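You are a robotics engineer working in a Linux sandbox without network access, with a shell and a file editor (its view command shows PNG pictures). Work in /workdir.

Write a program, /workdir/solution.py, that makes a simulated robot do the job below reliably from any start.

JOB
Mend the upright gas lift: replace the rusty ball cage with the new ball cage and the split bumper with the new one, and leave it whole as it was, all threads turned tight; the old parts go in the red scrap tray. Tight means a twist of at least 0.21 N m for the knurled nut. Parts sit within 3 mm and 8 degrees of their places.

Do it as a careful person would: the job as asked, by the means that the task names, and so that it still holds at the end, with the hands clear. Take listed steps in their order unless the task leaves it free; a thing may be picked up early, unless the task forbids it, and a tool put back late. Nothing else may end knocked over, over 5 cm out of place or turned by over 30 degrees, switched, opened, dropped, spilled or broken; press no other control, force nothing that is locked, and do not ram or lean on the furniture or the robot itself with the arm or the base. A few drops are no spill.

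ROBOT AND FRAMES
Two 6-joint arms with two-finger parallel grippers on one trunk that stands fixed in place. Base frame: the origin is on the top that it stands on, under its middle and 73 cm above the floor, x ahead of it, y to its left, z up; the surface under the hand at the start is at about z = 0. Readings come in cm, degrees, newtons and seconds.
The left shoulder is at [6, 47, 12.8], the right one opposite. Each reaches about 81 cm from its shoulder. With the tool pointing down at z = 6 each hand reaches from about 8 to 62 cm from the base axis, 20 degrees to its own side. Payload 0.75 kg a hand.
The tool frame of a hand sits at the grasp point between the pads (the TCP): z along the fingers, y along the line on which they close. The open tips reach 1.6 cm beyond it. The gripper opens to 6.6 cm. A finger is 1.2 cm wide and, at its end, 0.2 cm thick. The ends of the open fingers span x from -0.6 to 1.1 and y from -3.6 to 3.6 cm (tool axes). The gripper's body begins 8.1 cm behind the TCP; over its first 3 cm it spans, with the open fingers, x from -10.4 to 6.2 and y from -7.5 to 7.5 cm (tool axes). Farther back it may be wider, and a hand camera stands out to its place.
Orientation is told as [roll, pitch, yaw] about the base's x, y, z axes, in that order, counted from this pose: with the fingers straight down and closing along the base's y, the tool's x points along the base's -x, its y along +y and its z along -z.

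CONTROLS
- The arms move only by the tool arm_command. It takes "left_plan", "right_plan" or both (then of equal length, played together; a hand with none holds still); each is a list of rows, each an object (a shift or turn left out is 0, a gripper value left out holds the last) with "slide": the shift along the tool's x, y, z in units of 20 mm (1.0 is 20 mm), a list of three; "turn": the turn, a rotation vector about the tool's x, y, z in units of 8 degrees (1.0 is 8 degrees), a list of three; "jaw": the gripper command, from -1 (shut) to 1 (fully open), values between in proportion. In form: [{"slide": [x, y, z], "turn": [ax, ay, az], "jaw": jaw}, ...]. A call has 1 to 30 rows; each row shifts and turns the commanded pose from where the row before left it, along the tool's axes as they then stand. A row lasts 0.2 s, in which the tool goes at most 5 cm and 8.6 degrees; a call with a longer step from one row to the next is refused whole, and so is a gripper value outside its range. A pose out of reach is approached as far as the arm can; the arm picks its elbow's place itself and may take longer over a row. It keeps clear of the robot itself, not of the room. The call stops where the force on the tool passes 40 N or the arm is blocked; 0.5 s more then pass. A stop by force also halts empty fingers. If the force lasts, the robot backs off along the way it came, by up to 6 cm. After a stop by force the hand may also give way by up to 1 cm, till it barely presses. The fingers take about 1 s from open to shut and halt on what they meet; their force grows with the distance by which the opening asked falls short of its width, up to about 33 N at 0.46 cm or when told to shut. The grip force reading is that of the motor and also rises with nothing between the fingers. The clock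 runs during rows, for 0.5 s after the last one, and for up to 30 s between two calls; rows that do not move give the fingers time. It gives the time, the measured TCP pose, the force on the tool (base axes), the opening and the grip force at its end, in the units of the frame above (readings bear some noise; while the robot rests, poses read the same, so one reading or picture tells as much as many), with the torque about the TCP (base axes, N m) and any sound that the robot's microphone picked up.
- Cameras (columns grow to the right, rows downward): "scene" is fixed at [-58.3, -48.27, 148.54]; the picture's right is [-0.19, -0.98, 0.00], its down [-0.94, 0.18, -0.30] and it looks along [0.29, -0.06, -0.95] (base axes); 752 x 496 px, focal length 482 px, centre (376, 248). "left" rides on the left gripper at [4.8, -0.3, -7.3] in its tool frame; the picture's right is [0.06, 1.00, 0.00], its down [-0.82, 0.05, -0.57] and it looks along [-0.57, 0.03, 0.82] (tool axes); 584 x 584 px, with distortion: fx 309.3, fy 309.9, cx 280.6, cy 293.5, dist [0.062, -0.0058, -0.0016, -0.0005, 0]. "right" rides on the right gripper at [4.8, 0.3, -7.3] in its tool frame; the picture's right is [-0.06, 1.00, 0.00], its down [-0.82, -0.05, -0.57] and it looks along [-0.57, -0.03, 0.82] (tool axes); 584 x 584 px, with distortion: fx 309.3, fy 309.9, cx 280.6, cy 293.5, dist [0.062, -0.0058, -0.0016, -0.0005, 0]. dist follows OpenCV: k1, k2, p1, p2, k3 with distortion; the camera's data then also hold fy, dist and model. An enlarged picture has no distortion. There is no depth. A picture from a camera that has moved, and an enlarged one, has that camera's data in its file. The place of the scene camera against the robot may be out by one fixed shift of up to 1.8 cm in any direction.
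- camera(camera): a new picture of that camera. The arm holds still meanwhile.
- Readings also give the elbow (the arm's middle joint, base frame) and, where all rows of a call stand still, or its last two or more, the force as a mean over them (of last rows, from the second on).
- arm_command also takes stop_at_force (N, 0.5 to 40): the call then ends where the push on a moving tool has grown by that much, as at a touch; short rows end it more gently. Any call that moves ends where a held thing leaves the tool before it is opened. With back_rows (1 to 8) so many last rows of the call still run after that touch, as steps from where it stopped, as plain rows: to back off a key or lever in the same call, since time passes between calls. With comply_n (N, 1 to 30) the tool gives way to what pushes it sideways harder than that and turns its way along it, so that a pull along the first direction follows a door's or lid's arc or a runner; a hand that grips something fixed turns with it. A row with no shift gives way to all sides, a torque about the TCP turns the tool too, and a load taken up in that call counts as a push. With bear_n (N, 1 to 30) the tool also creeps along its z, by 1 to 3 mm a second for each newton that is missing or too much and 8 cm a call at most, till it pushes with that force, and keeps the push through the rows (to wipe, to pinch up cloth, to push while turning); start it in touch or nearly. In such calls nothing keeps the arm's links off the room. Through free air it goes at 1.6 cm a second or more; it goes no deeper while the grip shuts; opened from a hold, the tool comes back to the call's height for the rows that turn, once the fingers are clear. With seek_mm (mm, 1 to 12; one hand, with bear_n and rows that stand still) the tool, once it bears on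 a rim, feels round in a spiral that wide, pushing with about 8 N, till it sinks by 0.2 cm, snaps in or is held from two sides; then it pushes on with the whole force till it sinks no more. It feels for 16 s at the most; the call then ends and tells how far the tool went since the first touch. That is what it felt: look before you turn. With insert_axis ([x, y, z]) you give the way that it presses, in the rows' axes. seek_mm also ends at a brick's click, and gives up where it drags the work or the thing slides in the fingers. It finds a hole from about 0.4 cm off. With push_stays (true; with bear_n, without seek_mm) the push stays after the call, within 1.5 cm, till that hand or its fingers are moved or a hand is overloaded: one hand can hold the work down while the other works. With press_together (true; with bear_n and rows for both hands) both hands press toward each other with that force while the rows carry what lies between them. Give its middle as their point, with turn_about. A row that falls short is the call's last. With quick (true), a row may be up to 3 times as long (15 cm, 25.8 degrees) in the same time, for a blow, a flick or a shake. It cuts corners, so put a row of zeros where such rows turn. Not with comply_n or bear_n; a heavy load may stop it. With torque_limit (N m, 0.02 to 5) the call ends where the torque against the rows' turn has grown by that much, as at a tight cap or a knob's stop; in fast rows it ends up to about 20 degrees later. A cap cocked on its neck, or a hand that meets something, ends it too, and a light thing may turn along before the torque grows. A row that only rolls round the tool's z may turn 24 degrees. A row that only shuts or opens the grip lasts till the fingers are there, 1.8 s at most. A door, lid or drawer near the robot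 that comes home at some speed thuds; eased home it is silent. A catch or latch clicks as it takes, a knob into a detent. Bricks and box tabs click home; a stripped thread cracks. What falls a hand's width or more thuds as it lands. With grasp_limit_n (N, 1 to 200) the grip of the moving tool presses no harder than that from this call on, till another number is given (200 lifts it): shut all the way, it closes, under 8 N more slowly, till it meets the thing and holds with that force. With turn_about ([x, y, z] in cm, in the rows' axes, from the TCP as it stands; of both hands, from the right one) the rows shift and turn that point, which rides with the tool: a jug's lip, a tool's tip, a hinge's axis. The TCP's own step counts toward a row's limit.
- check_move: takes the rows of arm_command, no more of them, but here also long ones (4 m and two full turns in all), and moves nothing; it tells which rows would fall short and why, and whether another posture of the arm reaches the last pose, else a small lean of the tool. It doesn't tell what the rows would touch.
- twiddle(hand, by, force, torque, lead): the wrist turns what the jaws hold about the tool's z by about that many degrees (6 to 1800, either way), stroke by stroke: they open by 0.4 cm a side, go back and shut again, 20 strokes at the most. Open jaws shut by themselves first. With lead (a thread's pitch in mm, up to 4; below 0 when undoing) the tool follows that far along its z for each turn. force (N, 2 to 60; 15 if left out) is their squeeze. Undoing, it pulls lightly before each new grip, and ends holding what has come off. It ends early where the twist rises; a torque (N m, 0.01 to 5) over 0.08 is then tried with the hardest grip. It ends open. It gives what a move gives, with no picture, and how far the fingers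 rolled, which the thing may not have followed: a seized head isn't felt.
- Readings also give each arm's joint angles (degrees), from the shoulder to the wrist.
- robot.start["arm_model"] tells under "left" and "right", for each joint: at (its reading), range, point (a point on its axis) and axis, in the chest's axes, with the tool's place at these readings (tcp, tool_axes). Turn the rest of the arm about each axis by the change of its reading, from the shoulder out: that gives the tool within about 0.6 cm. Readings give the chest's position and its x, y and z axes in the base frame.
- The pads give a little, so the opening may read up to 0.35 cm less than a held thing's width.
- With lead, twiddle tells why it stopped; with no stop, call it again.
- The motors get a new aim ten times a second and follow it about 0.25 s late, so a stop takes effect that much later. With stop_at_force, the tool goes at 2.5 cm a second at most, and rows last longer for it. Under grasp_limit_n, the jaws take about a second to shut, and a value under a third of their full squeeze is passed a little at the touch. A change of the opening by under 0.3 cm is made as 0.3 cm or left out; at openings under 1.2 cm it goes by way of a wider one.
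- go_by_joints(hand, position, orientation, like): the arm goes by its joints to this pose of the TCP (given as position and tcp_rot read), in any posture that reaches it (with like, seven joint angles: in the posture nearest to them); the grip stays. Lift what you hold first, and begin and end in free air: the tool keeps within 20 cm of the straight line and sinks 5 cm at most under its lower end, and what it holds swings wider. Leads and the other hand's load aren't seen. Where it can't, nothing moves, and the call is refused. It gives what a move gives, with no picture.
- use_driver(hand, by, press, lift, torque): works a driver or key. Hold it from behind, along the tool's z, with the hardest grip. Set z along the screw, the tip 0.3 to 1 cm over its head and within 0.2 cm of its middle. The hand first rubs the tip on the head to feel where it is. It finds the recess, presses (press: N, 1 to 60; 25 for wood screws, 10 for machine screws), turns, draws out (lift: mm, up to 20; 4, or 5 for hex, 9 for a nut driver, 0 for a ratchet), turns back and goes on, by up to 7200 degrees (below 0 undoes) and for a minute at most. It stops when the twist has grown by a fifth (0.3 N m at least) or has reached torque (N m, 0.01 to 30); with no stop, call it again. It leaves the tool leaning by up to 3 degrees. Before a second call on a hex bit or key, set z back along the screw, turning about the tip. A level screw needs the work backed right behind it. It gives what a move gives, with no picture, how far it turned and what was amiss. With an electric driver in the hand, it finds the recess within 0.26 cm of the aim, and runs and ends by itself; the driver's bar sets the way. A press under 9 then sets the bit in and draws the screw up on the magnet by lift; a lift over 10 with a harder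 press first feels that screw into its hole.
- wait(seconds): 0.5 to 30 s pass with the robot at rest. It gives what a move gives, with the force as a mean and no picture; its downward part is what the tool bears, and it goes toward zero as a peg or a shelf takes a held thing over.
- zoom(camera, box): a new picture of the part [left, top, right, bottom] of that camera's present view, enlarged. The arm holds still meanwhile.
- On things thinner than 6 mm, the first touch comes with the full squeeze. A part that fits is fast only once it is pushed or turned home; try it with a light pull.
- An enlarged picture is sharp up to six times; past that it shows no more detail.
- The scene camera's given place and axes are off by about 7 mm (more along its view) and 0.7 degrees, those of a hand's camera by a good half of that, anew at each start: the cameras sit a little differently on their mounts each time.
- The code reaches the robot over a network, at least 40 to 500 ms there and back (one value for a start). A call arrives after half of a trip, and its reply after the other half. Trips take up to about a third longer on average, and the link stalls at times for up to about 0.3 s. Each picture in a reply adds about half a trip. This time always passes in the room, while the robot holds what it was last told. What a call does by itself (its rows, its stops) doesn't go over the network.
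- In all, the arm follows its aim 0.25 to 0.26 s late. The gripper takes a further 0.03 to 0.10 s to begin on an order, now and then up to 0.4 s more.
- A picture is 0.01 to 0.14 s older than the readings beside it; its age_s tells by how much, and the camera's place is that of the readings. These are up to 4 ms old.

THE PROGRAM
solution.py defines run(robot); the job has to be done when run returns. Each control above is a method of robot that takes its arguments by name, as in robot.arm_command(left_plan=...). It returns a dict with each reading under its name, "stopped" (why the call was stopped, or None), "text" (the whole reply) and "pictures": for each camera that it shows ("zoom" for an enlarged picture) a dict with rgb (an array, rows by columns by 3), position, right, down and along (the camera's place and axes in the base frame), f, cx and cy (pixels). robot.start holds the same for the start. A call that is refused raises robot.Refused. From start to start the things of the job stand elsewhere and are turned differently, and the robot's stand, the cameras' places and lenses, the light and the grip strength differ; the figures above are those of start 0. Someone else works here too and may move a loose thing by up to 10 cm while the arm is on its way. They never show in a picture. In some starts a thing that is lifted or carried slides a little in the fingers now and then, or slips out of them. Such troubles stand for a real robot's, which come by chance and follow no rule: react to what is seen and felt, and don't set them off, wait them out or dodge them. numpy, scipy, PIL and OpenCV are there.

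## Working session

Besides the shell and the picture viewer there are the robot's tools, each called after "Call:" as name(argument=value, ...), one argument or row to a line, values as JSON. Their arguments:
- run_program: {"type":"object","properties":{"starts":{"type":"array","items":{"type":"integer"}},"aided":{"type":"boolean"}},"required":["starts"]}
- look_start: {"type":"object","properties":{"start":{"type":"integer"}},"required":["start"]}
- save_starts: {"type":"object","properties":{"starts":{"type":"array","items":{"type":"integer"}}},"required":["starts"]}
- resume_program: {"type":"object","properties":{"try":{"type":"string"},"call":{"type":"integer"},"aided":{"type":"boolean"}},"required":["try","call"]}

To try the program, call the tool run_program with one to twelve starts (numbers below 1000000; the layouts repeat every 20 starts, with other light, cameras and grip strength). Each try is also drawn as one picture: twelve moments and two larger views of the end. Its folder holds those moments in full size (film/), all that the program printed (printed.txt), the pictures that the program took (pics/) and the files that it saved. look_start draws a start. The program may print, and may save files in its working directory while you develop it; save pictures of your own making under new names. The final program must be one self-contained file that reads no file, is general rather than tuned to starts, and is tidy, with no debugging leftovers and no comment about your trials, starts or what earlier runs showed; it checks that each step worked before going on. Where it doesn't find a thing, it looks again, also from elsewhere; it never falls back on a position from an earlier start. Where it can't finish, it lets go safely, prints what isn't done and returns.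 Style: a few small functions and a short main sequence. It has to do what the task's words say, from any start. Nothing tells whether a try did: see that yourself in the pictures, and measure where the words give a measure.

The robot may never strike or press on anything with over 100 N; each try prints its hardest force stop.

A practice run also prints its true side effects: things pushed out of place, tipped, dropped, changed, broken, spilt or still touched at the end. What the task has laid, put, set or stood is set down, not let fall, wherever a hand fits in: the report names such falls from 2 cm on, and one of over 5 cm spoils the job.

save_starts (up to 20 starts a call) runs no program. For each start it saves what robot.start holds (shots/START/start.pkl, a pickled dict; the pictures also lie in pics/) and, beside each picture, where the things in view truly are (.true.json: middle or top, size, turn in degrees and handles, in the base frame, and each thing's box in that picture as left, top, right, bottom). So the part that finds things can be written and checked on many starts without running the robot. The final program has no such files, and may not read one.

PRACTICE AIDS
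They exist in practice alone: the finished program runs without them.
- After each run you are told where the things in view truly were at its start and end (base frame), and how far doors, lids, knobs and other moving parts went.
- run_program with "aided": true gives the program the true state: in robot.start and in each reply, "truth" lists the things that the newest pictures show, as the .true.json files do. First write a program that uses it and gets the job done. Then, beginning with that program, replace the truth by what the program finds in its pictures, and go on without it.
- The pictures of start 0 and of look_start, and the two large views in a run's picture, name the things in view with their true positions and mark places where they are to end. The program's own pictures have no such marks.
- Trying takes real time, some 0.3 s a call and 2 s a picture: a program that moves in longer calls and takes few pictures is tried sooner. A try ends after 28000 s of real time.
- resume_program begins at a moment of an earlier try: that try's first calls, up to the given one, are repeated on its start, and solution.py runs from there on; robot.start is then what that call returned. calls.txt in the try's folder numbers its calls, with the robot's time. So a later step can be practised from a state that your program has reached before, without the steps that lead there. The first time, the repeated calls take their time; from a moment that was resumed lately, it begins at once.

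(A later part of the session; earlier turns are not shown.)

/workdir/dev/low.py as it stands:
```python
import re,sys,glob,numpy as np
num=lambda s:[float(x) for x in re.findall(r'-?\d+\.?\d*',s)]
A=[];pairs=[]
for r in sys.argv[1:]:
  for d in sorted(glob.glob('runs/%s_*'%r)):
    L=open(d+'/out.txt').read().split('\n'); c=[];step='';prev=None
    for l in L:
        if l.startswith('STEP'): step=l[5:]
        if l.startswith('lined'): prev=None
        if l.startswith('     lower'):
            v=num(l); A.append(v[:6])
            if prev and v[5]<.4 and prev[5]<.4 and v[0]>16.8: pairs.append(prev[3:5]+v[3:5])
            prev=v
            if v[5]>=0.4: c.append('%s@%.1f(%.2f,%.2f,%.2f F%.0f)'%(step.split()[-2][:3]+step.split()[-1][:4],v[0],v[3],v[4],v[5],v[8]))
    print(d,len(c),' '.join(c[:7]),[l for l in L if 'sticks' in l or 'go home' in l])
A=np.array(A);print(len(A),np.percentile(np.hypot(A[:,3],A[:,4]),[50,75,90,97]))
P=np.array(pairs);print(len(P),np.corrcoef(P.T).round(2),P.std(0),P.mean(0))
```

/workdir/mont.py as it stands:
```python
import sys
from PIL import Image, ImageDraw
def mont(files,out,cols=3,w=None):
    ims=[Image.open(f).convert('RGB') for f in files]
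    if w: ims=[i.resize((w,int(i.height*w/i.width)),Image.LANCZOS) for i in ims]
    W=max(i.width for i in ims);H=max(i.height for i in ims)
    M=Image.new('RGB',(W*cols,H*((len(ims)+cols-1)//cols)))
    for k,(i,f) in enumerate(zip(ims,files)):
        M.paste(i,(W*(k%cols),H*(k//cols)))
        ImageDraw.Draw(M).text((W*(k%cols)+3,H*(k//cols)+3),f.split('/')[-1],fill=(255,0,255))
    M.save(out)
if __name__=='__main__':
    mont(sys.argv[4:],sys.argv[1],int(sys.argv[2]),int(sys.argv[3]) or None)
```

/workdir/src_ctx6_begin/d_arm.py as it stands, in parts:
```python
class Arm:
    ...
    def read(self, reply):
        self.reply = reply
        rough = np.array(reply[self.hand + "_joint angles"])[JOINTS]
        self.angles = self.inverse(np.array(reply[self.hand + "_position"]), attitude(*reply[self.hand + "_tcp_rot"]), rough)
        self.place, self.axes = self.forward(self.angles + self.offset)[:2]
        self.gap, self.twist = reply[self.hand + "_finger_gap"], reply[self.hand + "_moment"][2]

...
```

Call:
run_program(
  starts=[212,213,214,215,217,218,219,221,222,300,301,302],
  aided=true,
)

```text
start 212: the program ran to its end; ended at 987 s after 712 calls; force stops 0; side effects: none; picture: runs/030_start212/film.png
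truly, at the start (base frame, cm): new bumper middle [26.5, -6.0, 2.9], turned -90.0 degrees; new ball cage middle [26.5, 1.0, 2.4], turned -90.0 degrees; outer tube middle [30.5, 14.0, 12.6], turned -90.0 degrees; knurled nut middle [30.5, 14.0, 18.6], turned -90.0 degrees; red scrap tray top [38.5, -5.0, 1.6], turned -90.0 degrees; piston stand middle [30.5, 14.0, 10.3], turned -90.0 degrees; red scrap tray middle [38.5, -5.0, 2.7], turned -90.0 degrees; repair kit board middle [33.5, 14.0, 1.4], turned -90.0 degrees; gas lift leaflet middle [61.2, 12.0, 13.3], turned -91.0 degrees
truly, at the end (base frame, cm): outer tube middle [30.6, 14.3, 12.6], turned -90.0 degrees; knurled nut middle [30.5, 14.3, 18.6], turned 100.0 degrees; rusty ball cage middle [37.9, -2.7, 2.0], turned -89.0 degrees; split bumper middle [37.7, -6.6, 2.5], turned -94.0 degrees; red scrap tray top [38.5, -5.0, 1.6], turned -90.0 degrees; piston stand middle [30.5, 14.3, 10.3], turned -89.0 degrees; repair kit board middle [33.5, 14.1, 1.4], turned -90.0 degrees; red scrap tray middle [38.5, -5.0, 2.7], turned -90.0 degrees

start 213: the program ran to its end; ended at 1083 s after 759 calls; force stops 0; side effects: none; picture: runs/030_start213/film.png
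truly, at the start (base frame, cm): new bumper middle [26.5, -11.0, 2.9], turned -90.0 degrees; new ball cage middle [26.5, -4.0, 2.4], turned -90.0 degrees; outer tube middle [30.5, 9.0, 12.6], turned -90.0 degrees; knurled nut middle [30.5, 9.0, 18.6], turned -90.0 degrees; red scrap tray top [38.5, -10.0, 1.6], turned -90.0 degrees; red scrap tray middle [38.5, -10.0, 2.7], turned -90.0 degrees; piston stand middle [30.5, 9.0, 10.3], turned -90.0 degrees; repair kit board middle [33.5, 9.0, 1.4], turned -90.0 degrees; gas lift leaflet middle [62.0, 4.6, 13.3], turned -91.0 degrees
truly, at the end (base frame, cm): outer tube middle [30.3, 9.3, 12.6], turned -92.0 degrees; knurled nut middle [30.3, 9.2, 18.6], turned 104.0 degrees; rusty ball cage middle [38.1, -7.9, 2.0], turned -90.0 degrees; split bumper middle [38.0, -11.9, 2.5], turned 68.0 degrees; red scrap tray top [38.5, -10.0, 1.6], turned -90.0 degrees; piston stand middle [30.3, 9.2, 10.3], turned -91.0 degrees; repair kit board middle [33.5, 9.0, 1.4], turned -90.0 degrees; red scrap tray middle [38.5, -10.0, 2.7], turned -90.0 degrees

start 214: the program ran to its end; ended at 1141 s after 791 calls; force stops 0; side effects: none; picture: runs/030_start214/film.png
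truly, at the start (base frame, cm): new bumper middle [26.5, -6.0, 2.9], turned -90.0 degrees; new ball cage middle [26.5, 1.0, 2.4], turned -90.0 degrees; outer tube middle [30.5, 14.0, 12.6], turned -90.0 degrees; knurled nut middle [30.5, 14.0, 18.6], turned -90.0 degrees; red scrap tray top [38.5, -5.0, 1.6], turned -90.0 degrees; piston stand middle [30.5, 14.0, 10.3], turned -90.0 degrees; repair kit board middle [33.5, 14.0, 1.4], turned -90.0 degrees; red scrap tray middle [38.5, -5.0, 2.7], turned -90.0 degrees; gas lift leaflet middle [60.9, 9.1, 13.3], turned -92.0 degrees
truly, at the end (base frame, cm): outer tube middle [29.7, 14.1, 12.6], turned -100.0 degrees; knurled nut middle [29.7, 14.1, 18.6], turned -42.0 degrees; rusty ball cage middle [37.8, -2.9, 2.0], turned -90.0 degrees; split bumper middle [37.8, -6.9, 2.5], turned -90.0 degrees; red scrap tray top [38.5, -5.0, 1.6], turned -90.0 degrees; piston stand middle [29.7, 14.1, 10.3], turned -98.0 degrees; repair kit board middle [33.5, 14.0, 1.4], turned -90.0 degrees; red scrap tray middle [38.5, -5.0, 2.7], turned -90.0 degrees

start 215: the program ran to its end; ended at 1041 s after 758 calls; force stops 0; side effects: none; picture: runs/030_start215/film.png
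truly, at the start (base frame, cm): new bumper middle [26.5, -11.0, 2.9], turned -90.0 degrees; new ball cage middle [26.5, -4.0, 2.4], turned -90.0 degrees; outer tube middle [30.5, 9.0, 12.6], turned -90.0 degrees; knurled nut middle [30.5, 9.0, 18.6], turned -90.0 degrees; red scrap tray top [38.5, -10.0, 1.6], turned -90.0 degrees; piston stand middle [30.5, 9.0, 10.3], turned -90.0 degrees; red scrap tray middle [38.5, -10.0, 2.7], turned -90.0 degrees; repair kit board middle [33.5, 9.0, 1.4], turned -90.0 degrees; gas lift leaflet middle [60.9, 8.7, 13.3], turned -87.0 degrees
truly, at the end (base frame, cm): outer tube middle [30.4, 9.2, 12.6], turned -92.0 degrees; knurled nut middle [30.3, 9.3, 18.6], turned -65.0 degrees; rusty ball cage middle [38.1, -7.3, 2.0], turned -90.0 degrees; split bumper middle [38.0, -11.8, 2.5], turned -22.0 degrees; red scrap tray top [38.4, -9.4, 1.6], turned -90.0 degrees; piston stand middle [30.3, 9.3, 10.3], turned -91.0 degrees; repair kit board middle [33.5, 9.1, 1.4], turned -90.0 degrees; red scrap tray middle [38.4, -9.4, 2.7], turned -90.0 degrees

start 217: the program ran to its end; ended at 976 s after 682 calls; force stops 0; side effects: none; picture: runs/030_start217/film.png
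truly, at the start (base frame, cm): new bumper middle [26.5, -6.0, 2.9], turned -90.0 degrees; new ball cage middle [26.5, 1.0, 2.4], turned -90.0 degrees; outer tube middle [30.5, 14.0, 12.6], turned -90.0 degrees; knurled nut middle [30.5, 14.0, 18.6], turned -90.0 degrees; red scrap tray top [38.5, -5.0, 1.6], turned -90.0 degrees; piston stand middle [30.5, 14.0, 10.3], turned -90.0 degrees; red scrap tray middle [38.5, -5.0, 2.7], turned -90.0 degrees; repair kit board middle [33.5, 14.0, 1.4], turned -90.0 degrees; gas lift leaflet middle [60.2, 14.0, 13.3], turned -90.0 degrees
truly, at the end (base frame, cm): outer tube middle [30.4, 14.2, 12.6], turned -92.0 degrees; knurled nut middle [30.4, 14.2, 18.6], turned -33.0 degrees; rusty ball cage middle [37.8, -2.3, 2.0], turned 103.0 degrees; split bumper middle [37.7, -6.9, 2.5], turned -90.0 degrees; red scrap tray top [38.4, -4.2, 1.6], turned -90.0 degrees; piston stand middle [30.4, 14.2, 10.3], turned -90.0 degrees; repair kit board middle [33.5, 14.0, 1.4], turned -90.0 degrees; red scrap tray middle [38.4, -4.2, 2.7], turned -90.0 degrees

start 218: the program ran to its end; ended at 1007 s after 746 calls; force stops 0; side effects: none; picture: runs/030_start218/film.png
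truly, at the start (base frame, cm): new bumper middle [26.5, -6.0, 2.9], turned -90.0 degrees; new ball cage middle [26.5, 1.0, 2.4], turned -90.0 degrees; outer tube middle [30.5, 14.0, 12.6], turned -90.0 degrees; knurled nut middle [30.5, 14.0, 18.6], turned -90.0 degrees; red scrap tray top [38.5, -5.0, 1.6], turned -90.0 degrees; red scrap tray middle [38.5, -5.0, 2.7], turned -90.0 degrees; piston stand middle [30.5, 14.0, 10.3], turned -90.0 degrees; repair kit board middle [33.5, 14.0, 1.4], turned -90.0 degrees; gas lift leaflet middle [60.5, 14.0, 13.3], turned -90.0 degrees
truly, at the end (base frame, cm): outer tube middle [29.4, 14.2, 12.6], turned -103.0 degrees; knurled nut middle [29.3, 14.1, 18.6], turned -45.0 degrees; rusty ball cage middle [38.0, -2.2, 2.0], turned -88.0 degrees; split bumper middle [37.9, -6.7, 2.5], turned -89.0 degrees; red scrap tray top [38.4, -4.6, 1.6], turned -90.0 degrees; piston stand middle [29.3, 14.1, 10.3], turned -101.0 degrees; repair kit board middle [33.5, 14.0, 1.4], turned -90.0 degrees; red scrap tray middle [38.4, -4.6, 2.7], turned -90.0 degrees

start 219: the program ran to its end; ended at 1166 s after 731 calls; force stops 0; side effects: none; picture: runs/030_start219/film.png
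truly, at the start (base frame, cm): new bumper middle [26.5, -6.0, 2.9], turned -90.0 degrees; new ball cage middle [26.5, 1.0, 2.4], turned -90.0 degrees; outer tube middle [30.5, 14.0, 12.6], turned -90.0 degrees; knurled nut middle [30.5, 14.0, 18.6], turned -90.0 degrees; red scrap tray top [38.5, -5.0, 1.6], turned -90.0 degrees; piston stand middle [30.5, 14.0, 10.3], turned -90.0 degrees; red scrap tray middle [38.5, -5.0, 2.7], turned -90.0 degrees; repair kit board middle [33.5, 14.0, 1.4], turned -90.0 degrees; gas lift leaflet middle [60.5, 14.0, 13.3], turned -90.0 degrees
truly, at the end (base frame, cm): outer tube middle [29.9, 14.3, 12.6], turned -96.0 degrees; knurled nut middle [29.9, 14.2, 18.6], turned -68.0 degrees; rusty ball cage middle [38.3, -2.9, 2.0], turned -89.0 degrees; split bumper middle [38.2, -6.8, 2.5], turned -89.0 degrees; red scrap tray top [38.5, -5.0, 1.6], turned -90.0 degrees; piston stand middle [29.9, 14.2, 10.3], turned -96.0 degrees; repair kit board middle [33.5, 14.1, 1.4], turned -90.0 degrees; red scrap tray middle [38.5, -5.0, 2.7], turned -90.0 degrees

start 221: the program ran to its end; ended at 1244 s after 757 calls; force stops 0; side effects: none; picture: runs/030_start221/film.png
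truly, at the start (base frame, cm): new bumper middle [26.5, -6.0, 2.9], turned -90.0 degrees; new ball cage middle [26.5, 1.0, 2.4], turned -90.0 degrees; outer tube middle [30.5, 14.0, 12.6], turned -90.0 degrees; knurled nut middle [30.5, 14.0, 18.6], turned -90.0 degrees; red scrap tray top [38.5, -5.0, 1.6], turned -90.0 degrees; piston stand middle [30.5, 14.0, 10.3], turned -90.0 degrees; red scrap tray middle [38.5, -5.0, 2.7], turned -90.0 degrees; repair kit board middle [33.5, 14.0, 1.4], turned -90.0 degrees; gas lift leaflet middle [62.0, 13.5, 13.3], turned -89.0 degrees
truly, at the end (base frame, cm): outer tube middle [30.5, 14.2, 12.6], turned -85.0 degrees; knurled nut middle [30.4, 14.1, 18.6], turned -34.0 degrees; rusty ball cage middle [38.3, -2.7, 2.0], turned -90.0 degrees; split bumper middle [38.2, -6.6, 2.5], turned -89.0 degrees; red scrap tray top [38.5, -5.0, 1.6], turned -90.0 degrees; piston stand middle [30.4, 14.1, 10.3], turned -90.0 degrees; repair kit board middle [33.5, 14.0, 1.4], turned -90.0 degrees; red scrap tray middle [38.5, -5.0, 2.7], turned -90.0 degrees

start 222: the program ran to its end; ended at 882 s after 476 calls; force stops 0; side effects: none; picture: runs/030_start222/film.png
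truly, at the start (base frame, cm): new bumper middle [26.5, -6.0, 2.9], turned -90.0 degrees; new ball cage middle [26.5, 1.0, 2.4], turned -90.0 degrees; outer tube middle [30.5, 14.0, 12.6], turned -90.0 degrees; knurled nut middle [30.5, 14.0, 18.6], turned -90.0 degrees; red scrap tray top [35.8, -4.1, 1.6], turned -99.0 degrees; piston stand middle [30.5, 14.0, 10.3], turned -90.0 degrees; red scrap tray middle [35.8, -4.1, 2.7], turned -99.0 degrees; repair kit board middle [33.5, 14.0, 1.4], turned -90.0 degrees; gas lift leaflet middle [60.7, 15.9, 13.3], turned -90.0 degrees
truly, at the end (base frame, cm): new bumper middle [30.3, 14.1, 14.6], turned -112.0 degrees; bearing washer middle [21.0, 13.6, 1.5], turned -91.0 degrees; new ball cage middle [26.4, 1.0, 2.4], turned -90.0 degrees; bearing washer middle [32.2, 32.3, 1.5], turned -49.0 degrees; outer tube middle [23.0, 42.6, 6.6], turned -89.0 degrees; knurled nut middle [32.2, 26.8, 1.9], turned -41.0 degrees; rusty ball cage middle [35.8, -1.9, 2.0], turned -98.0 degrees; split bumper middle [35.0, -5.8, 2.5], turned -96.0 degrees; red scrap tray top [35.8, -4.1, 1.6], turned -99.0 degrees; piston stand middle [30.4, 14.1, 10.3], turned -89.0 degrees; repair kit board middle [33.5, 14.0, 1.4], turned -90.0 degrees; red scrap tray middle [35.8, -4.1, 2.7], turned -99.0 degrees
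Stopped, as the lower washer is not where it was. Not done: put on the lower washer, put on the new ball cage, put on the upper washer, put on the outer tube, screw on the knurled nut, scrap the rusty ball cage, scrap the split bumper

start 300: the program ran to its end; ended at 1495 s after 799 calls; force stops 0; side effects: none; picture: runs/030_start300/film.png
truly, at the start (base frame, cm): new bumper middle [26.5, -11.0, 2.9], turned -90.0 degrees; new ball cage middle [26.5, -4.0, 2.4], turned -90.0 degrees; outer tube middle [30.5, 9.0, 12.6], turned -90.0 degrees; knurled nut middle [30.5, 9.0, 18.6], turned -90.0 degrees; red scrap tray top [38.5, -10.0, 1.6], turned -90.0 degrees; piston stand middle [30.5, 9.0, 10.3], turned -90.0 degrees; red scrap tray middle [38.5, -10.0, 2.7], turned -90.0 degrees; repair kit board middle [33.5, 9.0, 1.4], turned -90.0 degrees; gas lift leaflet middle [61.3, 7.7, 13.3], turned -88.0 degrees
truly, at the end (base frame, cm): outer tube middle [30.3, 9.3, 12.6], turned -89.0 degrees; knurled nut middle [30.3, 9.3, 18.6], turned -31.0 degrees; rusty ball cage middle [38.1, -8.0, 2.0], turned -90.0 degrees; split bumper middle [38.0, -12.0, 2.5], turned 65.0 degrees; red scrap tray top [38.4, -9.9, 1.6], turned -90.0 degrees; piston stand middle [30.3, 9.3, 10.3], turned -90.0 degrees; red scrap tray middle [38.4, -9.9, 2.7], turned -90.0 degrees; repair kit board middle [33.5, 9.1, 1.4], turned -90.0 degrees

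start 301: the program ran to its end; ended at 976 s after 711 calls; force stops 0; side effects: none; picture: runs/030_start301/film.png
truly, at the start (base frame, cm): new bumper middle [26.5, -6.0, 2.9], turned -90.0 degrees; new ball cage middle [26.5, 1.0, 2.4], turned -90.0 degrees; outer tube middle [30.5, 14.0, 12.6], turned -90.0 degrees; knurled nut middle [30.5, 14.0, 18.6], turned -90.0 degrees; red scrap tray top [38.5, -5.0, 1.6], turned -90.0 degrees; piston stand middle [30.5, 14.0, 10.3], turned -90.0 degrees; red scrap tray middle [38.5, -5.0, 2.7], turned -90.0 degrees; repair kit board middle [33.5, 14.0, 1.4], turned -90.0 degrees; gas lift leaflet middle [62.0, 13.5, 13.3], turned -89.0 degrees
truly, at the end (base frame, cm): outer tube middle [30.2, 14.3, 12.6], turned -93.0 degrees; knurled nut middle [30.2, 14.3, 18.6], turned -50.0 degrees; rusty ball cage middle [38.0, -2.6, 2.0], turned -79.0 degrees; split bumper middle [41.1, -5.9, 2.5], turned -94.0 degrees; red scrap tray top [38.5, -4.9, 1.6], turned -90.0 degrees; piston stand middle [30.2, 14.3, 10.3], turned -92.0 degrees; repair kit board middle [33.5, 14.1, 1.4], turned -90.0 degrees; red scrap tray middle [38.5, -4.9, 2.7], turned -90.0 degrees

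start 302: the program ran to its end; ended at 1026 s after 705 calls; force stops 0; side effects: none; picture: runs/030_start302/film.png
truly, at the start (base frame, cm): new bumper middle [26.5, -6.0, 2.9], turned -90.0 degrees; new ball cage middle [26.5, 1.0, 2.4], turned -90.0 degrees; outer tube middle [30.5, 14.0, 12.6], turned -90.0 degrees; knurled nut middle [30.5, 14.0, 18.6], turned -90.0 degrees; red scrap tray top [35.8, -4.1, 1.6], turned -99.0 degrees; red scrap tray middle [35.8, -4.1, 2.7], turned -99.0 degrees; piston stand middle [30.5, 14.0, 10.3], turned -90.0 degrees; repair kit board middle [33.5, 14.0, 1.4], turned -90.0 degrees; gas lift leaflet middle [60.7, 15.9, 13.3], turned -90.0 degrees
truly, at the end (base frame, cm): outer tube middle [30.0, 14.2, 12.6], turned -95.0 degrees; knurled nut middle [30.0, 14.1, 18.6], turned -52.0 degrees; rusty ball cage middle [35.7, -1.6, 2.0], turned -98.0 degrees; split bumper middle [35.0, -5.7, 2.5], turned -96.0 degrees; red scrap tray top [35.8, -3.8, 1.6], turned -99.0 degrees; piston stand middle [30.0, 14.1, 10.3], turned -94.0 degrees; repair kit board middle [33.5, 14.0, 1.4], turned -90.0 degrees; red scrap tray middle [35.8, -3.8, 2.7], turned -99.0 degrees
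```

```bash
cd /workdir && for d in runs/030_*; do echo == $d; grep -E "FAULT|SETBACK|TIGHT|END" $d/out.txt | cut -c1-150 | head -12; done; python3 dev/low.py 030
```

```text
== runs/030_start212
FAULT turn_nut
SETBACK #111 injected
TIGHT idle 0.17
END t970 0
== runs/030_start213
FAULT draw_nut
SETBACK #129 the knurled nut has left the fingers
FAULT turn_nut
SETBACK #656 injected
TIGHT idle 0.13
END t1066 0
== runs/030_start214
FAULT look_beside
SETBACK #166 the upper washer has left the fingers
TIGHT idle 0.15
END t1123 0
== runs/030_start215
FAULT set_down
SETBACK #275 the split bumper has left the fingers
TIGHT idle 0.15
END t1024 0
== runs/030_start217
FAULT lift
SETBACK #398 the new ball cage has left the fingers
TIGHT idle 0.12
END t958 0
== runs/030_start218
FAULT lift
SETBACK #592 the knurled nut has left the fingers
TIGHT idle 0.15
END t988 0
== runs/030_start219
FAULT line_up
SETBACK #443 the lower washer sticks on the rod
TIGHT idle 0.15
END t1147 0
== runs/030_start221
FAULT set_down
SETBACK #130 the knurled nut has left the fingers
TIGHT idle 0.15
END t1224 0
== runs/030_start222
FAULT set_down
SETBACK #232 the lower washer has left the fingers
SETBACK #410 the lower washer is not where it was
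SETBACK #423 the lower washer is not where it was
SETBACK #436 the lower washer is not where it was
SETBACK #447 the lower washer is not where it was
SETBACK #458 the lower washer is not where it was
SETBACK #471 the lower washer is not where it was
END t882 7
== runs/030_start300
SETBACK #382 the lower washer is not where it was
TIGHT idle 0.15
END t1474 0
== runs/030_start301
TIGHT idle 0.14
SETBACK #699 the split bumper is not in the scrap tray
END t946 0
== runs/030_start302
TIGHT idle 0.16
END t1007 0
runs/030_start212 4 outtube@15.2(0.34,0.16,0.83 F13) outtube@15.2(0.02,0.12,0.90 F9) outtube@7.2(0.06,-0.09,0.83 F14) outtube@6.0(-0.01,-0.11,0.62 F5) []
runs/030_start213 0  []
runs/030_start214 5 outtube@14.8(0.07,0.08,0.62 F7) outtube@14.2(0.07,0.02,0.54 F8) outtube@14.2(-0.05,0.15,0.49 F6) outtube@14.2(-0.03,0.06,0.51 F5) outtube@14.2(-0.06,0.11,0.49 F7) []
runs/030_start215 1 lowwash@16.1(-0.04,-0.03,0.40 F4) []
runs/030_start217 0  []
runs/030_start218 0  []
runs/030_start219 9 newbump@16.1(0.07,-0.09,0.64 F10) newbump@16.1(0.09,-0.10,0.57 F10) newbump@16.1(0.00,-0.07,0.56 F9) lowwash@17.5(0.06,0.03,0.71 F13) lowwash@17.5(-0.01,-0.01,0.71 F12) lowwash@17.5(0.02,0.01,0.71 F8) lowwash@17.5(-0.05,0.02,0.72 F11) ['SETBACK #443 the lower washer sticks on the rod']
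runs/030_start221 1 uppwash@16.1(0.03,-0.06,0.64 F8) []
runs/030_start222 3 newbump@16.1(0.14,-0.11,0.53 F8) newbump@16.1(0.20,-0.15,0.40 F9) newbump@14.4(0.38,-0.03,0.43 F10) []
runs/030_start300 1 lowwash@16.1(-0.02,0.08,0.72 F14) []
runs/030_start301 0  []
runs/030_start302 0  []
591 [0.06324555 0.09433981 0.13341664 0.19947401]
93 [[ 1.    0.03  0.3  -0.24]
 [ 0.03  1.   -0.16  0.49]
 [ 0.3  -0.16  1.   -0.1 ]
 [-0.24  0.49 -0.1   1.  ]] [0.05816777 0.05970057 0.05526045 0.05505901] [ 0.00419355 -0.01666667  0.00688172 -0.00354839]
```

```bash
cd /workdir && for s in 218 214; do echo == $s; awk '/STEP screw_on/,/TIGHT/' runs/030_start$s/out.txt | grep -E "grip nut|turned|truth|nut in tool|^   nut" | tail -42 | cut -c1-150; done
```

```text
== 218
grip nut, rise 0.27 firm 0 #681 t910 l [30.3 14.14 20.14] [ 0.4 -0.2 109. ] gap 2.85 F [-2.9, 2.2, -0.2] Mz 0.01
      truth [([30.0, 14.2, 18.9], -35.0, 0)] stand [([30.0, 14.2, 10.3], -93.0, 0)]
      nut in tool [ 0.05 -0. 1.92] 0.85
   turned 61 #683 t915 l [30.38 14.1 20.12] [ 0.1 -0.1 6.2] gap 2.85 F [1.5, -1.9, 0.7] Mz 0.17
   turned -41 #684 t919 l [30.29 14.03 20.1 ] [ 0.2 0. -97.1] gap 2.85 F [-4.0, 2.1, -1.9] Mz 0.14
   turned -145 #685 t924 l [30.23 14.1 20.06] [ 0.3 -0.6 159.6] gap 2.85 F [-0.1, 0.8, 0.7] Mz 0.20
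      nut in tool [0.05 0.01 1.95] 0.91
   nut [-0.02 0.03 0.14] 0.88
grip nut, rise 0.14 firm 0 #692 t931 l [30.24 14.34 20.05] [ 0.8 -0.2 109.1] gap 2.89 F [-0.9, 1.1, -1.0] Mz -0.06
      truth [([30.0, 14.2, 18.8], 15.0, 0)] stand [([30.0, 14.2, 10.3], -94.0, 0)]
      nut in tool [ 0.27 -0. 1.93] 0.88
   turned 61 #694 t937 l [30.5 14.21 20.05] [ 0. -0.1 6.7] gap 2.89 F [1.9, -3.1, 0.0] Mz 0.16
   turned -41 #695 t941 l [30.03 13.88 20.01] [ -0.4 0. -97.4] gap 2.89 F [-4.3, 1.9, -2.7] Mz 0.13
   turned -145 #696 t945 l [29.83 14.17 19.97] [ 1.1 -1. 159.3] gap 2.89 F [-0.9, -4.1, 1.4] Mz 0.14
      nut in tool [0.26 0.01 1.96] 0.86
   nut [-0.25 0.04 0.07] 0.80
grip nut, rise 0.07 firm 0 #703 t953 l [29.95 14.42 19.97] [ 1. -0.4 108.9] gap 2.89 F [0.8, -0.2, 0.4] Mz -0.08
      truth [([29.8, 14.2, 18.7], 65.0, 0)] stand [([29.8, 14.2, 10.3], -96.0, 0)]
      nut in tool [ 0.33 -0. 1.96] 0.78
   turned 61 #705 t960 l [29.93 14.09 19.93] [0.1 0.3 6.7] gap 2.89 F [-1.8, 2.0, 0.0] Mz -0.03
   nut [-0.44 -0.12 0.02] 0.87
grip nut, rise 0.02 firm 1 #710 t964 l [29.93 14.07 19.93] [0. 0.2 4.1] gap 2.89 F [2.0, -4.0, 1.3] Mz -0.02
      truth [([29.3, 14.1, 18.6], -37.0, 0)] stand [([29.3, 14.1, 10.3], -101.0, 0)]
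      nut in tool [ 0.38 -0. 1.88] 0.85
   turned 57 #712 t965 l [29.94 14.06 19.94] [-0.1 0.2 2.6] gap 2.89 F [4.0, -5.7, 1.3] Mz 0.38
   turned 55 #713 t966 l [29.93 14.04 19.93] [-0. 0.2 0. ] gap 2.89 F [0.8, -2.0, 0.0] Mz 0.37
   turned 52 #714 t967 l [30. 14. 19.94] [-0.1 0.1 -2.9] gap 2.85 F [4.0, -8.8, 2.3] Mz 0.29
   turned 50 #715 t967 l [29.97 13.99 19.94] [-0.2 0.1 -5.3] gap 2.85 F [-1.0, 0.2, -0.8] Mz 0.23
   turned 47 #716 t968 l [29.91 14. 19.93] [-0.2 0.3 -8.2] gap 2.81 F [-2.3, 2.4, 0.2] Mz 0.23
   turned 45 #717 t969 l [29.88 13.99 19.93] [ -0.1 0.2 -10.3] gap 2.77 F [-0.9, -1.0, -0.4] Mz 0.17
   turned 42 #718 t970 l [29.85 13.98 19.92] [ -0.2 0.3 -13.5] gap 2.73 F [0.0, -2.8, 0.2] Mz 0.04
   turned 40 #719 t970 l [29.87 13.97 19.92] [ -0.3 0.2 -15.4] gap 2.69 F [2.4, -4.1, 1.2] Mz 0.36
   turned 37 #720 t971 l [29.85 13.96 19.92] [ -0.2 0.3 -17.5] gap 2.69 F [-1.9, 0.0, 0.1] Mz 0.44
   turned 35 #721 t972 l [29.85 13.96 19.92] [ -0.2 0.2 -19.8] gap 2.69 F [3.4, -6.8, 0.9] Mz 0.43
   nut [-0.02 0.01 0.02] 0.97
grip nut, rise 0.02 firm 1 #726 t976 l [29.8 13.98 19.91] [ -0. 0.3 -16.5] gap 2.69 F [-0.2, 0.4, -0.7] Mz -0.22
      truth [([29.3, 14.1, 18.6], -42.0, 0)] stand [([29.3, 14.1, 10.3], -101.0, 0)]
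      nut in tool [ 0.23 -0. 1.91] 0.92
   turned 37 #728 t977 l [29.81 13.98 19.91] [ -0.1 0.2 -17.7] gap 2.69 F [5.8, -8.6, 4.7] Mz 0.26
   turned 35 #729 t978 l [29.82 13.96 19.91] [ -0.2 0.2 -20. ] gap 2.69 F [4.7, -6.6, 1.2] Mz 0.46
   turned 32 #730 t979 l [29.82 13.95 19.91] [ -0.1 0.2 -22.5] gap 2.69 F [0.2, -2.1, 0.1] Mz 0.54
      truth [([29.3, 14.1, 18.6], -45.0, 0)] stand [([29.3, 14.1, 10.3], -101.0, 0)]
== 214
      truth [([29.9, 14.0, 18.9], -39.0, 0)] stand [([29.9, 14.0, 10.3], -96.0, 0)]
      nut in tool [-0.02 0.02 2.01] 0.83
   turned 61 #725 t1041 l [30.21 14.31 20.14] [ 0.6 0.2 11.1] gap 2.70 F [-2.1, 4.8, -1.3] Mz 0.16
   turned -41 #726 t1045 l [30.21 14.33 20.14] [ 0.2 0.6 -92. ] gap 2.68 F [-2.0, 2.7, -0.8] Mz 0.15
   turned -145 #727 t1050 l [30.22 14.34 20.12] [ 0.6 -1. 164.5] gap 2.68 F [-0.6, -0.4, -0.1] Mz 0.18
      nut in tool [-0.02 0.03 2.08] 0.91
   nut [-0.02 0.03 0.15] 0.87
grip nut, rise 0.15 firm 0 #735 t1059 l [30.12 14.51 19.9 ] [ 1.4 -0.8 114. ] gap 2.78 F [0.0, -0.5, -0.1] Mz 0.03
      truth [([29.9, 14.0, 18.8], 9.0, 0)] stand [([29.9, 14.0, 10.3], -96.0, 0)]
      nut in tool [0.22 0. 1.83] 0.88
   turned 61 #737 t1065 l [30.29 14.43 19.9 ] [ 0.7 0.3 11.5] gap 2.68 F [-0.3, -0.9, -0.6] Mz 0.17
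   turned -41 #738 t1070 l [30. 14.19 19.84] [ 0.1 0.9 -92.4] gap 2.68 F [0.6, -3.2, -0.6] Mz 0.17
   turned -145 #739 t1074 l [29.91 14.39 19.83] [ 1.3 -1.5 164.2] gap 2.68 F [-2.5, 0.8, 0.3] Mz 0.16
      nut in tool [0.12 0.02 1.89] 0.88
   nut [-0.19 -0.02 0.05] 0.77
grip nut, rise 0.05 firm 0 #745 t1081 l [30.03 14.41 19.85] [ 1.5 -0.6 113.8] gap 2.76 F [-2.9, 3.5, -1.3] Mz -0.13
      truth [([29.7, 14.1, 18.7], 52.0, 0)] stand [([29.7, 14.1, 10.3], -98.0, 0)]
      nut in tool [0.07 0.01 1.89] 0.81
   turned 61 #747 t1088 l [30.08 14.37 19.82] [ 1.1 0.4 29.5] gap 2.70 F [-1.5, 2.7, 0.6] Mz -0.30
   nut [0.04 0.04 0.05] 0.87
grip nut, rise 0.05 firm 1 #755 t1096 l [30.37 14.41 19.9 ] [ 0.7 0.5 10.1] gap 2.89 F [1.1, -3.7, -0.4] Mz -0.05
      truth [([29.7, 14.1, 18.6], -36.0, 0)] stand [([29.7, 14.1, 10.3], -98.0, 0)]
      nut in tool [ 0.38 -0.01 1.96] 0.88
   turned 57 #757 t1097 l [30.37 14.4 19.9 ] [0.7 0.5 8.6] gap 2.89 F [0.1, -1.9, 0.9] Mz 0.42
   turned 55 #758 t1098 l [30.39 14.39 19.9 ] [0.6 0.4 6.3] gap 2.89 F [0.8, -2.1, -0.4] Mz 0.45
   turned 52 #759 t1098 l [30.43 14.38 19.92] [0.6 0.3 3.3] gap 2.89 F [2.2, -4.8, -0.2] Mz 0.38
   turned 50 #760 t1099 l [30.4 14.36 19.92] [0.5 0.4 0.8] gap 2.89 F [0.2, -1.3, -0.7] Mz 0.38
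   turned 47 #761 t1100 l [30.43 14.34 19.92] [ 0.4 0.3 -1.7] gap 2.86 F [-1.0, 0.1, -0.7] Mz 0.30
   turned 45 #762 t1101 l [30.38 14.33 19.92] [ 0.4 0.5 -4.2] gap 2.86 F [-3.5, 3.3, -1.4] Mz 0.30
   turned 42 #763 t1102 l [30.4 14.33 19.92] [ 0.5 0.5 -6.6] gap 2.81 F [1.2, -2.2, 0.6] Mz 0.23
   turned 40 #764 t1103 l [30.38 14.31 19.92] [ 0.5 0.4 -9.3] gap 2.78 F [0.5, -3.5, 0.3] Mz 0.21
   turned 37 #765 t1104 l [30.31 14.3 19.92] [ 0.4 0.6 -12.6] gap 2.73 F [3.1, -5.3, 0.5] Mz 0.08
   turned 35 #766 t1105 l [30.31 14.3 19.92] [ 0.5 0.5 -14.3] gap 2.70 F [0.4, -1.4, -0.6] Mz 0.23
   nut [-0.02 0.01 0.02] 0.86
grip nut, rise 0.02 firm 1 #771 t1109 l [30.31 14.3 19.92] [ 0.6 0.4 -10.7] gap 2.78 F [3.6, -4.7, 0.2] Mz -0.14
      truth [([29.6, 14.1, 18.6], -39.0, 0)] stand [([29.6, 14.1, 10.3], -98.0, 0)]
      nut in tool [ 0.33 -0.01 1.94] 0.89
   turned 37 #773 t1110 l [30.27 14.3 19.92] [ 0.5 0.6 -12.7] gap 2.73 F [0.9, -1.7, 0.4] Mz 0.09
   turned 35 #774 t1111 l [30.3 14.28 19.92] [ 0.6 0.5 -14.4] gap 2.70 F [2.5, -5.6, -0.3] Mz 0.24
   turned 32 #775 t1112 l [30.28 14.28 19.92] [ 0.4 0.6 -16.9] gap 2.68 F [-0.3, -2.2, 0.1] Mz 0.46
   turned 30 #776 t1113 l [30.27 14.27 19.92] [ 0.4 0.6 -18.8] gap 2.68 F [2.1, -5.9, 0.4] Mz 0.51
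      truth [([29.7, 14.1, 18.6], -42.0, 0)] stand [([29.7, 14.1, 10.3], -98.0, 0)]
```

```bash
cd /workdir && awk '/STEP put_on the lower/,/SETBACK #436/' runs/030_start222/out.txt | cut -c1-170 | head -30; ls runs/030_start222/dbg | tail -22 | tr '\n' ' '; ls runs/030_start222/pics | tail -5
```

```text
STEP put_on the lower washer
   spotted? the lower washer [21.12 13.33 1.26] 0.89 tone [0.21 0.12 0.26] dist 14
   spotted? the lower washer [21.17 13.36 1.21] 0.94 tone [0.27 0.12 0.26] dist 11
   spotted? the lower washer [21.17 13.36 1.21] 0.94 tone [0.27 0.12 0.26] dist 11
SETBACK #410 the lower washer is not where it was
STEP put_on the lower washer
   spotted? the lower washer [21.09 13.06 1.27] 0.92 tone [-0.11 0.1 0.22] dist 34
   spotted? the lower washer [21.13 13.36 1.24] 0.86 tone [0.23 0.12 0.26] dist 14
   spotted? the lower washer [21.16 13.38 1.23] 0.94 tone [0.32 0.13 0.26] dist 11
   spotted? the lower washer [21.16 13.38 1.23] 0.94 tone [0.32 0.13 0.26] dist 11
SETBACK #423 the lower washer is not where it was
STEP put_on the lower washer
   spotted? the lower washer [27.42 32.78 -0.5 ] 0.72 tone [-0.36 -0.06 -0.05] dist 33
   spotted? the lower washer [21.09 13.08 1.34] 0.96 tone [-0.1 0.1 0.22] dist 34
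   spotted? the lower washer [21.12 13.35 1.22] 0.88 tone [0.24 0.12 0.26] dist 14
   spotted? the lower washer [21.19 13.36 1.23] 0.93 tone [0.31 0.12 0.26] dist 11
   spotted? the lower washer [21.19 13.36 1.23] 0.93 tone [0.31 0.12 0.26] dist 11
SETBACK #436 the lower washer is not where it was
STEP put_on the lower washer
   spotted? the lower washer [21.09 13.07 1.27] 0.93 tone [-0.06 0.11 0.22] dist 34
   spotted? the lower washer [21.13 13.33 1.22] 0.87 tone [0.32 0.12 0.26] dist 14
   spotted? the lower washer [21.13 13.33 1.22] 0.87 tone [0.32 0.12 0.26] dist 14
SETBACK #447 the lower washer is not where it was
STEP put_on the lower washer
   spotted? the lower washer [27.57 32.9 -1.44] 0.75 tone [-0.31 -0.06 -0.07] dist 34
   spotted? the lower washer [21.1 13.1 1.28] 0.92 tone [-0.02 0.11 0.22] dist 34
   spotted? the lower washer [21.14 13.33 1.22] 0.88 tone [0.34 0.12 0.26] dist 14
   spotted? the lower washer [21.14 13.33 1.22] 0.88 tone [0.34 0.12 0.26] dist 14
SETBACK #458 the lower washer is not where it was
STEP put_on the lower washer
320.jpg 326.jpg 337.jpg 373.jpg 400.jpg 404.jpg 408.jpg 410.jpg 416.jpg 421.jpg 423.jpg 429.jpg 434.jpg 436.jpg 442.jpg 447.jpg 453.jpg 458.jpg 464.jpg 469.jpg 471.jpg bare.png 517_left.png
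522_left.json
522_left.png
525_left.json
525_left.png
```

```bash
cd /workdir && cat > dev/tones.py <<'E'
import re,sys,glob,numpy as np,collections
np.set_printoptions(precision=2,suppress=True,linewidth=200)
num=lambda s:[float(x) for x in re.findall(r'-?\d+\.?\d*',s)]
D=collections.defaultdict(list)
for r in sys.argv[1:]:
  for d in sorted(glob.glob('runs/%s_*'%r)):
    for l in open(d+'/out.txt'):
        if 'spotted?' in l and 'dist' in l:
            name=l.split('? ')[1].split(' [')[0].replace('lower ','').replace('upper ',''); v=num(l)
            if v[3]>.72: D[name,v[7]<20].append(v)
for k in sorted(D):
    A=np.array(D[k]); exp={'the washer':[.11,.24],'the new ball cage':[.1,.24],'the knurled nut':[-.17,-.76],'the new bumper':[-.03,-.72],'the outer tube':[.11,.27],'the rusty ball cage':[-.32,0],'the split bumper':[.09,.23]}[k[0]]
    h=np.linalg.norm(A[:,5:7]-exp,axis=1); ok=(h<.22)|k[1]
    print(k,len(A),ok.sum(),'bright',np.percentile(A[ok,4],[0,2,10,50,90,98,100]) if ok.any() else '','hue',np.percentile(h[ok],[50,90,100]) if ok.any() else '')
E
python3 dev/tones.py 020 022 024 029 030; python3 mont.py m.png 2 584 runs/030_start222/dbg/410.jpg runs/030_start222/dbg/416.jpg
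```

```text
('the knurled nut', False) 4 3 bright [-1.23 -1.22 -1.17 -0.94 -0.9  -0.89 -0.89] hue [0.05 0.08 0.08]
('the knurled nut', True) 89 89 bright [-1.42 -1.39 -1.26 -1.16 -1.04 -1.   -0.71] hue [0.02 0.05 0.08]
('the new ball cage', False) 56 49 bright [0.1  0.11 0.14 0.24 0.31 0.32 0.38] hue [0.01 0.03 0.04]
('the new ball cage', True) 90 90 bright [0.07 0.1  0.16 0.26 0.34 0.39 0.46] hue [0.01 0.02 0.04]
('the new bumper', False) 58 47 bright [-0.23 -0.18 -0.15 -0.07 -0.    0.02  0.03] hue [0.04 0.07 0.1 ]
('the new bumper', True) 125 125 bright [-0.37 -0.32 -0.22 -0.11 -0.01  0.08  0.12] hue [0.04 0.09 0.13]
('the outer tube', False) 69 69 bright [-1.7  -1.58 -1.54 -1.36 -1.24 -1.16 -1.09] hue [0.02 0.05 0.06]
('the rusty ball cage', False) 7 0 bright  hue 
('the rusty ball cage', True) 177 177 bright [-0.81 -0.76 -0.67 -0.57 -0.48 -0.44 -0.4 ] hue [0.01 0.02 0.05]
('the split bumper', False) 5 4 bright [-0.25 -0.25 -0.25 -0.21 -0.14 -0.13 -0.13] hue [0.02 0.04 0.05]
('the split bumper', True) 179 179 bright [-0.47 -0.41 -0.33 -0.21 -0.13 -0.07 -0.05] hue [0.01 0.02 0.04]
('the washer', False) 10 9 bright [-0.37 -0.35 -0.27 -0.11 -0.04 -0.02 -0.02] hue [0.02 0.03 0.04]
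('the washer', True) 201 201 bright [-0.63 -0.55 -0.5  -0.4  -0.14  0.32  0.34] hue [0.01 0.02 0.04]
```

View /workdir/m.png

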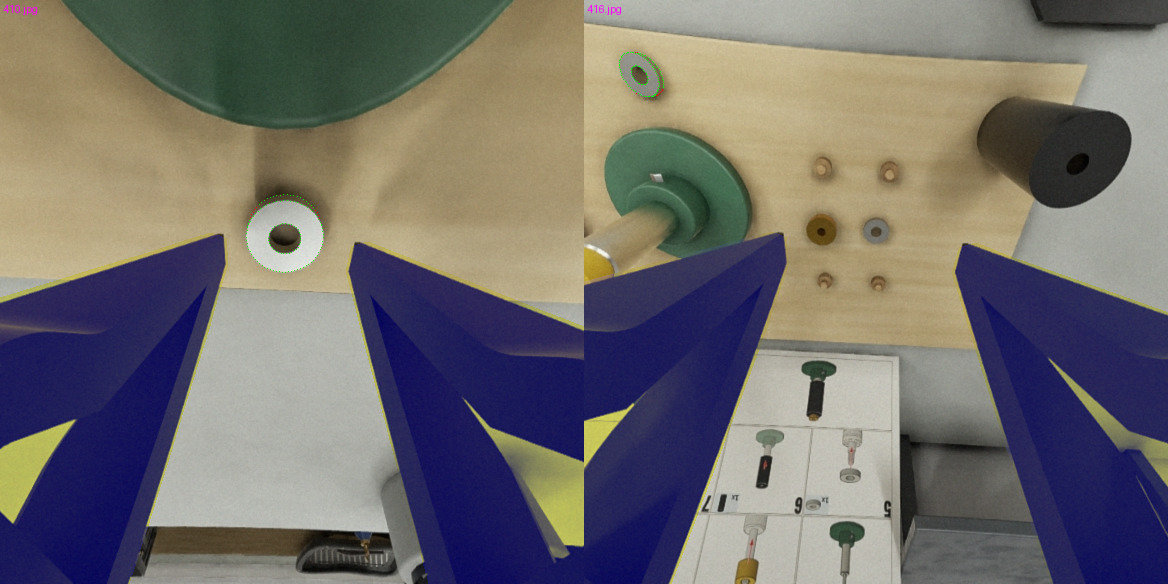

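```bash
cd /workdir && cat > dev/nx.py <<'E'
import re,sys,glob,numpy as np
num=lambda s:[float(x) for x in re.findall(r'-?\d+\.?\d*',s)]
allx=[]
for d in sorted(glob.glob('runs/%s_*'%sys.argv[1])):
    L=open(d+'/out.txt').read().split('\n'); out=[]
    for i,l in enumerate(L):
        if l.startswith('STEP screw'): out.append('|')
        if l.startswith('grip nut') and 'firm 0' in l:
            t=[x for x in L[i+1:i+3] if 'truth' in x]; x=num([x for x in L[i+1:i+3] if 'nut in tool' in x][0])[0]; allx.append(x)
            out.append('%.2f'%x+('(%d)'%(num(t[0].split('stand')[1])[3]+90) if t else ''))
    print(d[-3:],' '.join(out))
print(np.mean(allx),np.std(allx))
E
python3 dev/nx.py 030; grep -h "turned 165" runs/030_*/out.txt | wc -l; grep -h STOPPED runs/030_*/out.txt | cut -c20-110 | sed 's/row [0-9]*//' | sort | uniq -c; awk '/STEP take_off the knurled/,/STEP take_off the outer/' runs/030_start300/out.txt | grep -v truth | cut -c1-150 | head -40
```

```text
212 0.12(0) 0.20(0) 0.17(0) 0.27(0) 0.13(1) 0.26(1) 0.05(1) | 0.17(1) 0.04(1) 0.04(1) 0.08(1) 0.26(1) 0.29(1) 0.26(1)
213 0.24(0) 0.10(0) 0.14(0) 0.22(1) 0.05(1) 0.12(1) 0.12(1) | 0.10(1) | 0.07(1) 0.10(1) 0.08(1) 0.23(1) 0.12(0) 0.13(-1)
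214 0.05(0) 0.08(0) 0.12(0) 0.22(0) 0.05(0) 0.10(0) 0.11(0) | 0.13(0) 0.23(-2) 0.22(-4) 0.14(-5) -0.02(-6) 0.22(-6) 0.07(-8)
215 0.03(0) 0.15(0) 0.17(0) 0.15(0) 0.11(0) 0.41(0) 0.12(1) | 0.16(1) -0.02(1) 0.11(1) -0.05(0) 0.04(0) -0.04(0) 0.02(0)
217 0.17(0) 0.10(0) 0.09(0) 0.02(0) 0.08(0) 0.13(0) 0.17(0) | 0.05(0) 0.03(0) 0.19(0) 0.10(0) 0.09(0) 0.10(0) 0.06(0)
218 0.23(0) 0.15(1) 0.14(1) 0.14(1) 0.10(1) 0.22(1) 0.21(1) | | -0.01(1) 0.09(1) -0.01(1) 0.28(1) 0.05(-3) 0.27(-4) 0.33(-6)
219 0.05(0) 0.26(0) 0.18(0) 0.20(0) 0.07(0) 0.09(0) 0.25(0) | 0.23(1) 0.18(0) 0.08(0) 0.12(0) 0.34(0) 0.12(-6) 0.02(-6)
221 0.17(0) 0.11(0) 0.07(0) 0.02(0) 0.17(0) 0.12(0) 0.20(0) | 0.10(0) 0.07(0) 0.08(0) 0.07(0) 0.09(0) 0.26(0) 0.16(0)
222 0.13(0) 0.22(0) 0.18(0) 0.27(0) 0.13(1) 0.11(1) 0.05(1)
300 0.06(0) 0.11(0) -0.02(0) 0.28(0) 0.11(1) 0.13(1) 0.21(1) | 0.24(1) 0.22(2) 0.21(1) 0.11(1) 0.16(1) 0.10(0) 0.15(0)
301 0.13(0) 0.20(0) 0.12(0) 0.10(0) 0.05(1) 0.14(1) 0.22(1) | 0.14(1) 0.13(1) 0.10(1) 0.20(1) 0.27(1) 0.10(-1) 0.04(-1) 0.23(-2)
302 0.11(0) 0.37(0) 0.12(0) 0.13(0) 0.08(0) 0.17(1) 0.01(1) | 0.12(1) 0.10(1) 0.20(0) 0.23(-1) -0.02(-3) 0.05(-3) 0.02(-4)
0.13401234567901235 0.0841769144956262
84
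      6 STOPPED stopped in  (left hand): the held thing left the tool; the commanded pose is n
      8 STOPPED stopped in  (left hand): the torque grew by the amount asked; the commanded p
      1 STOPPED stopped in  (left hand): the torque grew by the amount asked; the commanded po
STEP take_off the knurled nut
   stand [29.93 7.98 1.13] 0.78
   nut [-0.01 0.02 0.01] 0.94
   nut [ 0.01 -0. -0.02] 0.85
grip nut, rise -0.02 firm 1 #40 t77 l [30.18 7.66 19.88] [ 0.1 0. -55.1] gap 2.86 F [1.7, -1.2, 1.7] Mz 0.00
      nut in tool [0.47 0. 1.92] 0.77
   turned 30 #42 t80 l [30.32 7.8 19.88] [ 0.3 0.1 -26.7] gap 2.86 F [-2.8, 8.0, -0.8] Mz -0.19
   nut [-0.04 0.02 0.04] 0.82
   nut [ 0.03 -0.03 -0.01] 0.83
grip nut, rise -0.01 firm 0 #51 t94 l [29.91 8.04 19.82] [ 0.5 -0.6 138.7] gap 2.68 F [2.2, -2.8, -1.0] Mz 0.10
      nut in tool [0.06 0.01 1.89] 0.82
   turned 165 #53 t101 l [29.93 8.04 19.94] [ 0.6 -0.5 108. ] gap 2.68 F [1.7, -1.1, 2.7] Mz -0.17
      nut in tool [0.03 0. 1.91] 0.91
   nut [0.01 0.04 0.1 ] 0.88
   nut [ 0. -0. 0.09] 0.81
grip nut, rise 0.09 firm 0 #60 t113 l [29.86 8.08 19.8 ] [ 0.8 -0.7 138.9] gap 2.86 F [-1.0, 2.5, 1.1] Mz 0.10
      nut in tool [0.11 0. 1.78] 0.79
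   turned 165 #62 t121 l [29.92 8.1 19.9 ] [ 0.7 -0.4 108.1] gap 2.86 F [3.8, -5.8, 5.6] Mz -0.15
      nut in tool [0.1 0. 1.77] 0.81
   nut [ 0.01 -0. 0.2 ] 0.81
   nut [ 0. -0.01 0.21] 0.77
grip nut, rise 0.21 firm 0 #69 t132 l [29.94 8.03 19.93] [ 0.3 -0.5 139.1] gap 2.89 F [0.2, 0.3, 0.1] Mz 0.12
      nut in tool [-0.02 0. 1.81] 0.83
   turned 165 #71 t139 l [29.92 8. 20.02] [ 0.3 -0.3 108.1] gap 2.89 F [-0.3, 3.1, 0.6] Mz -0.13
      nut in tool [-0.01 0. 1.77] 0.90
   nut [-0.03 -0. 0.31] 0.90
   nut [0. 0.02 0.32] 0.90
grip nut, rise 0.32 firm 0 #82 t156 l [29.74 8.19 20.1 ] [ 0.3 -0.5 138.8] gap 2.68 F [-4.8, 7.3, -0.9] Mz -0.04
      nut in tool [0.28 0. 1.85] 0.87
   turned 165 #84 t164 l [29.87 8.35 20.2 ] [ 0.7 -0.3 108.2] gap 2.68 F [2.8, -4.9, 6.4] Mz -0.17
      nut in tool [ 0.28 -0. 1.84] 0.93
   nut [0.04 0.05 0.43] 0.93
   nut [ 0.01 -0.01 0.45] 0.89
grip nut, rise 0.45 firm 0 #91 t175 l [29.87 8.16 20.18] [ 0.3 -0.2 139. ] gap 2.86 F [-1.0, -1.3, 0.2] Mz 0.06
      nut in tool [0.11 0. 1.81] 0.93
   turned 165 #93 t182 l [29.95 8.2 20.27] [ 0.3 -0.1 108. ] gap 2.86 F [1.3, -2.8, 3.9] Mz -0.17
      nut in tool [0.1 0. 1.8] 0.92
   nut [0.02 0.02 0.54] 0.92
   nut [-0. -0.01 0.53] 0.89
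grip nut, rise 0.53 firm 0 #102 t196 l [29.84 8.19 20.36] [ -0. 0.1 139. ] gap 2.89 F [0.9, -1.2, 0.2] Mz -0.04
```

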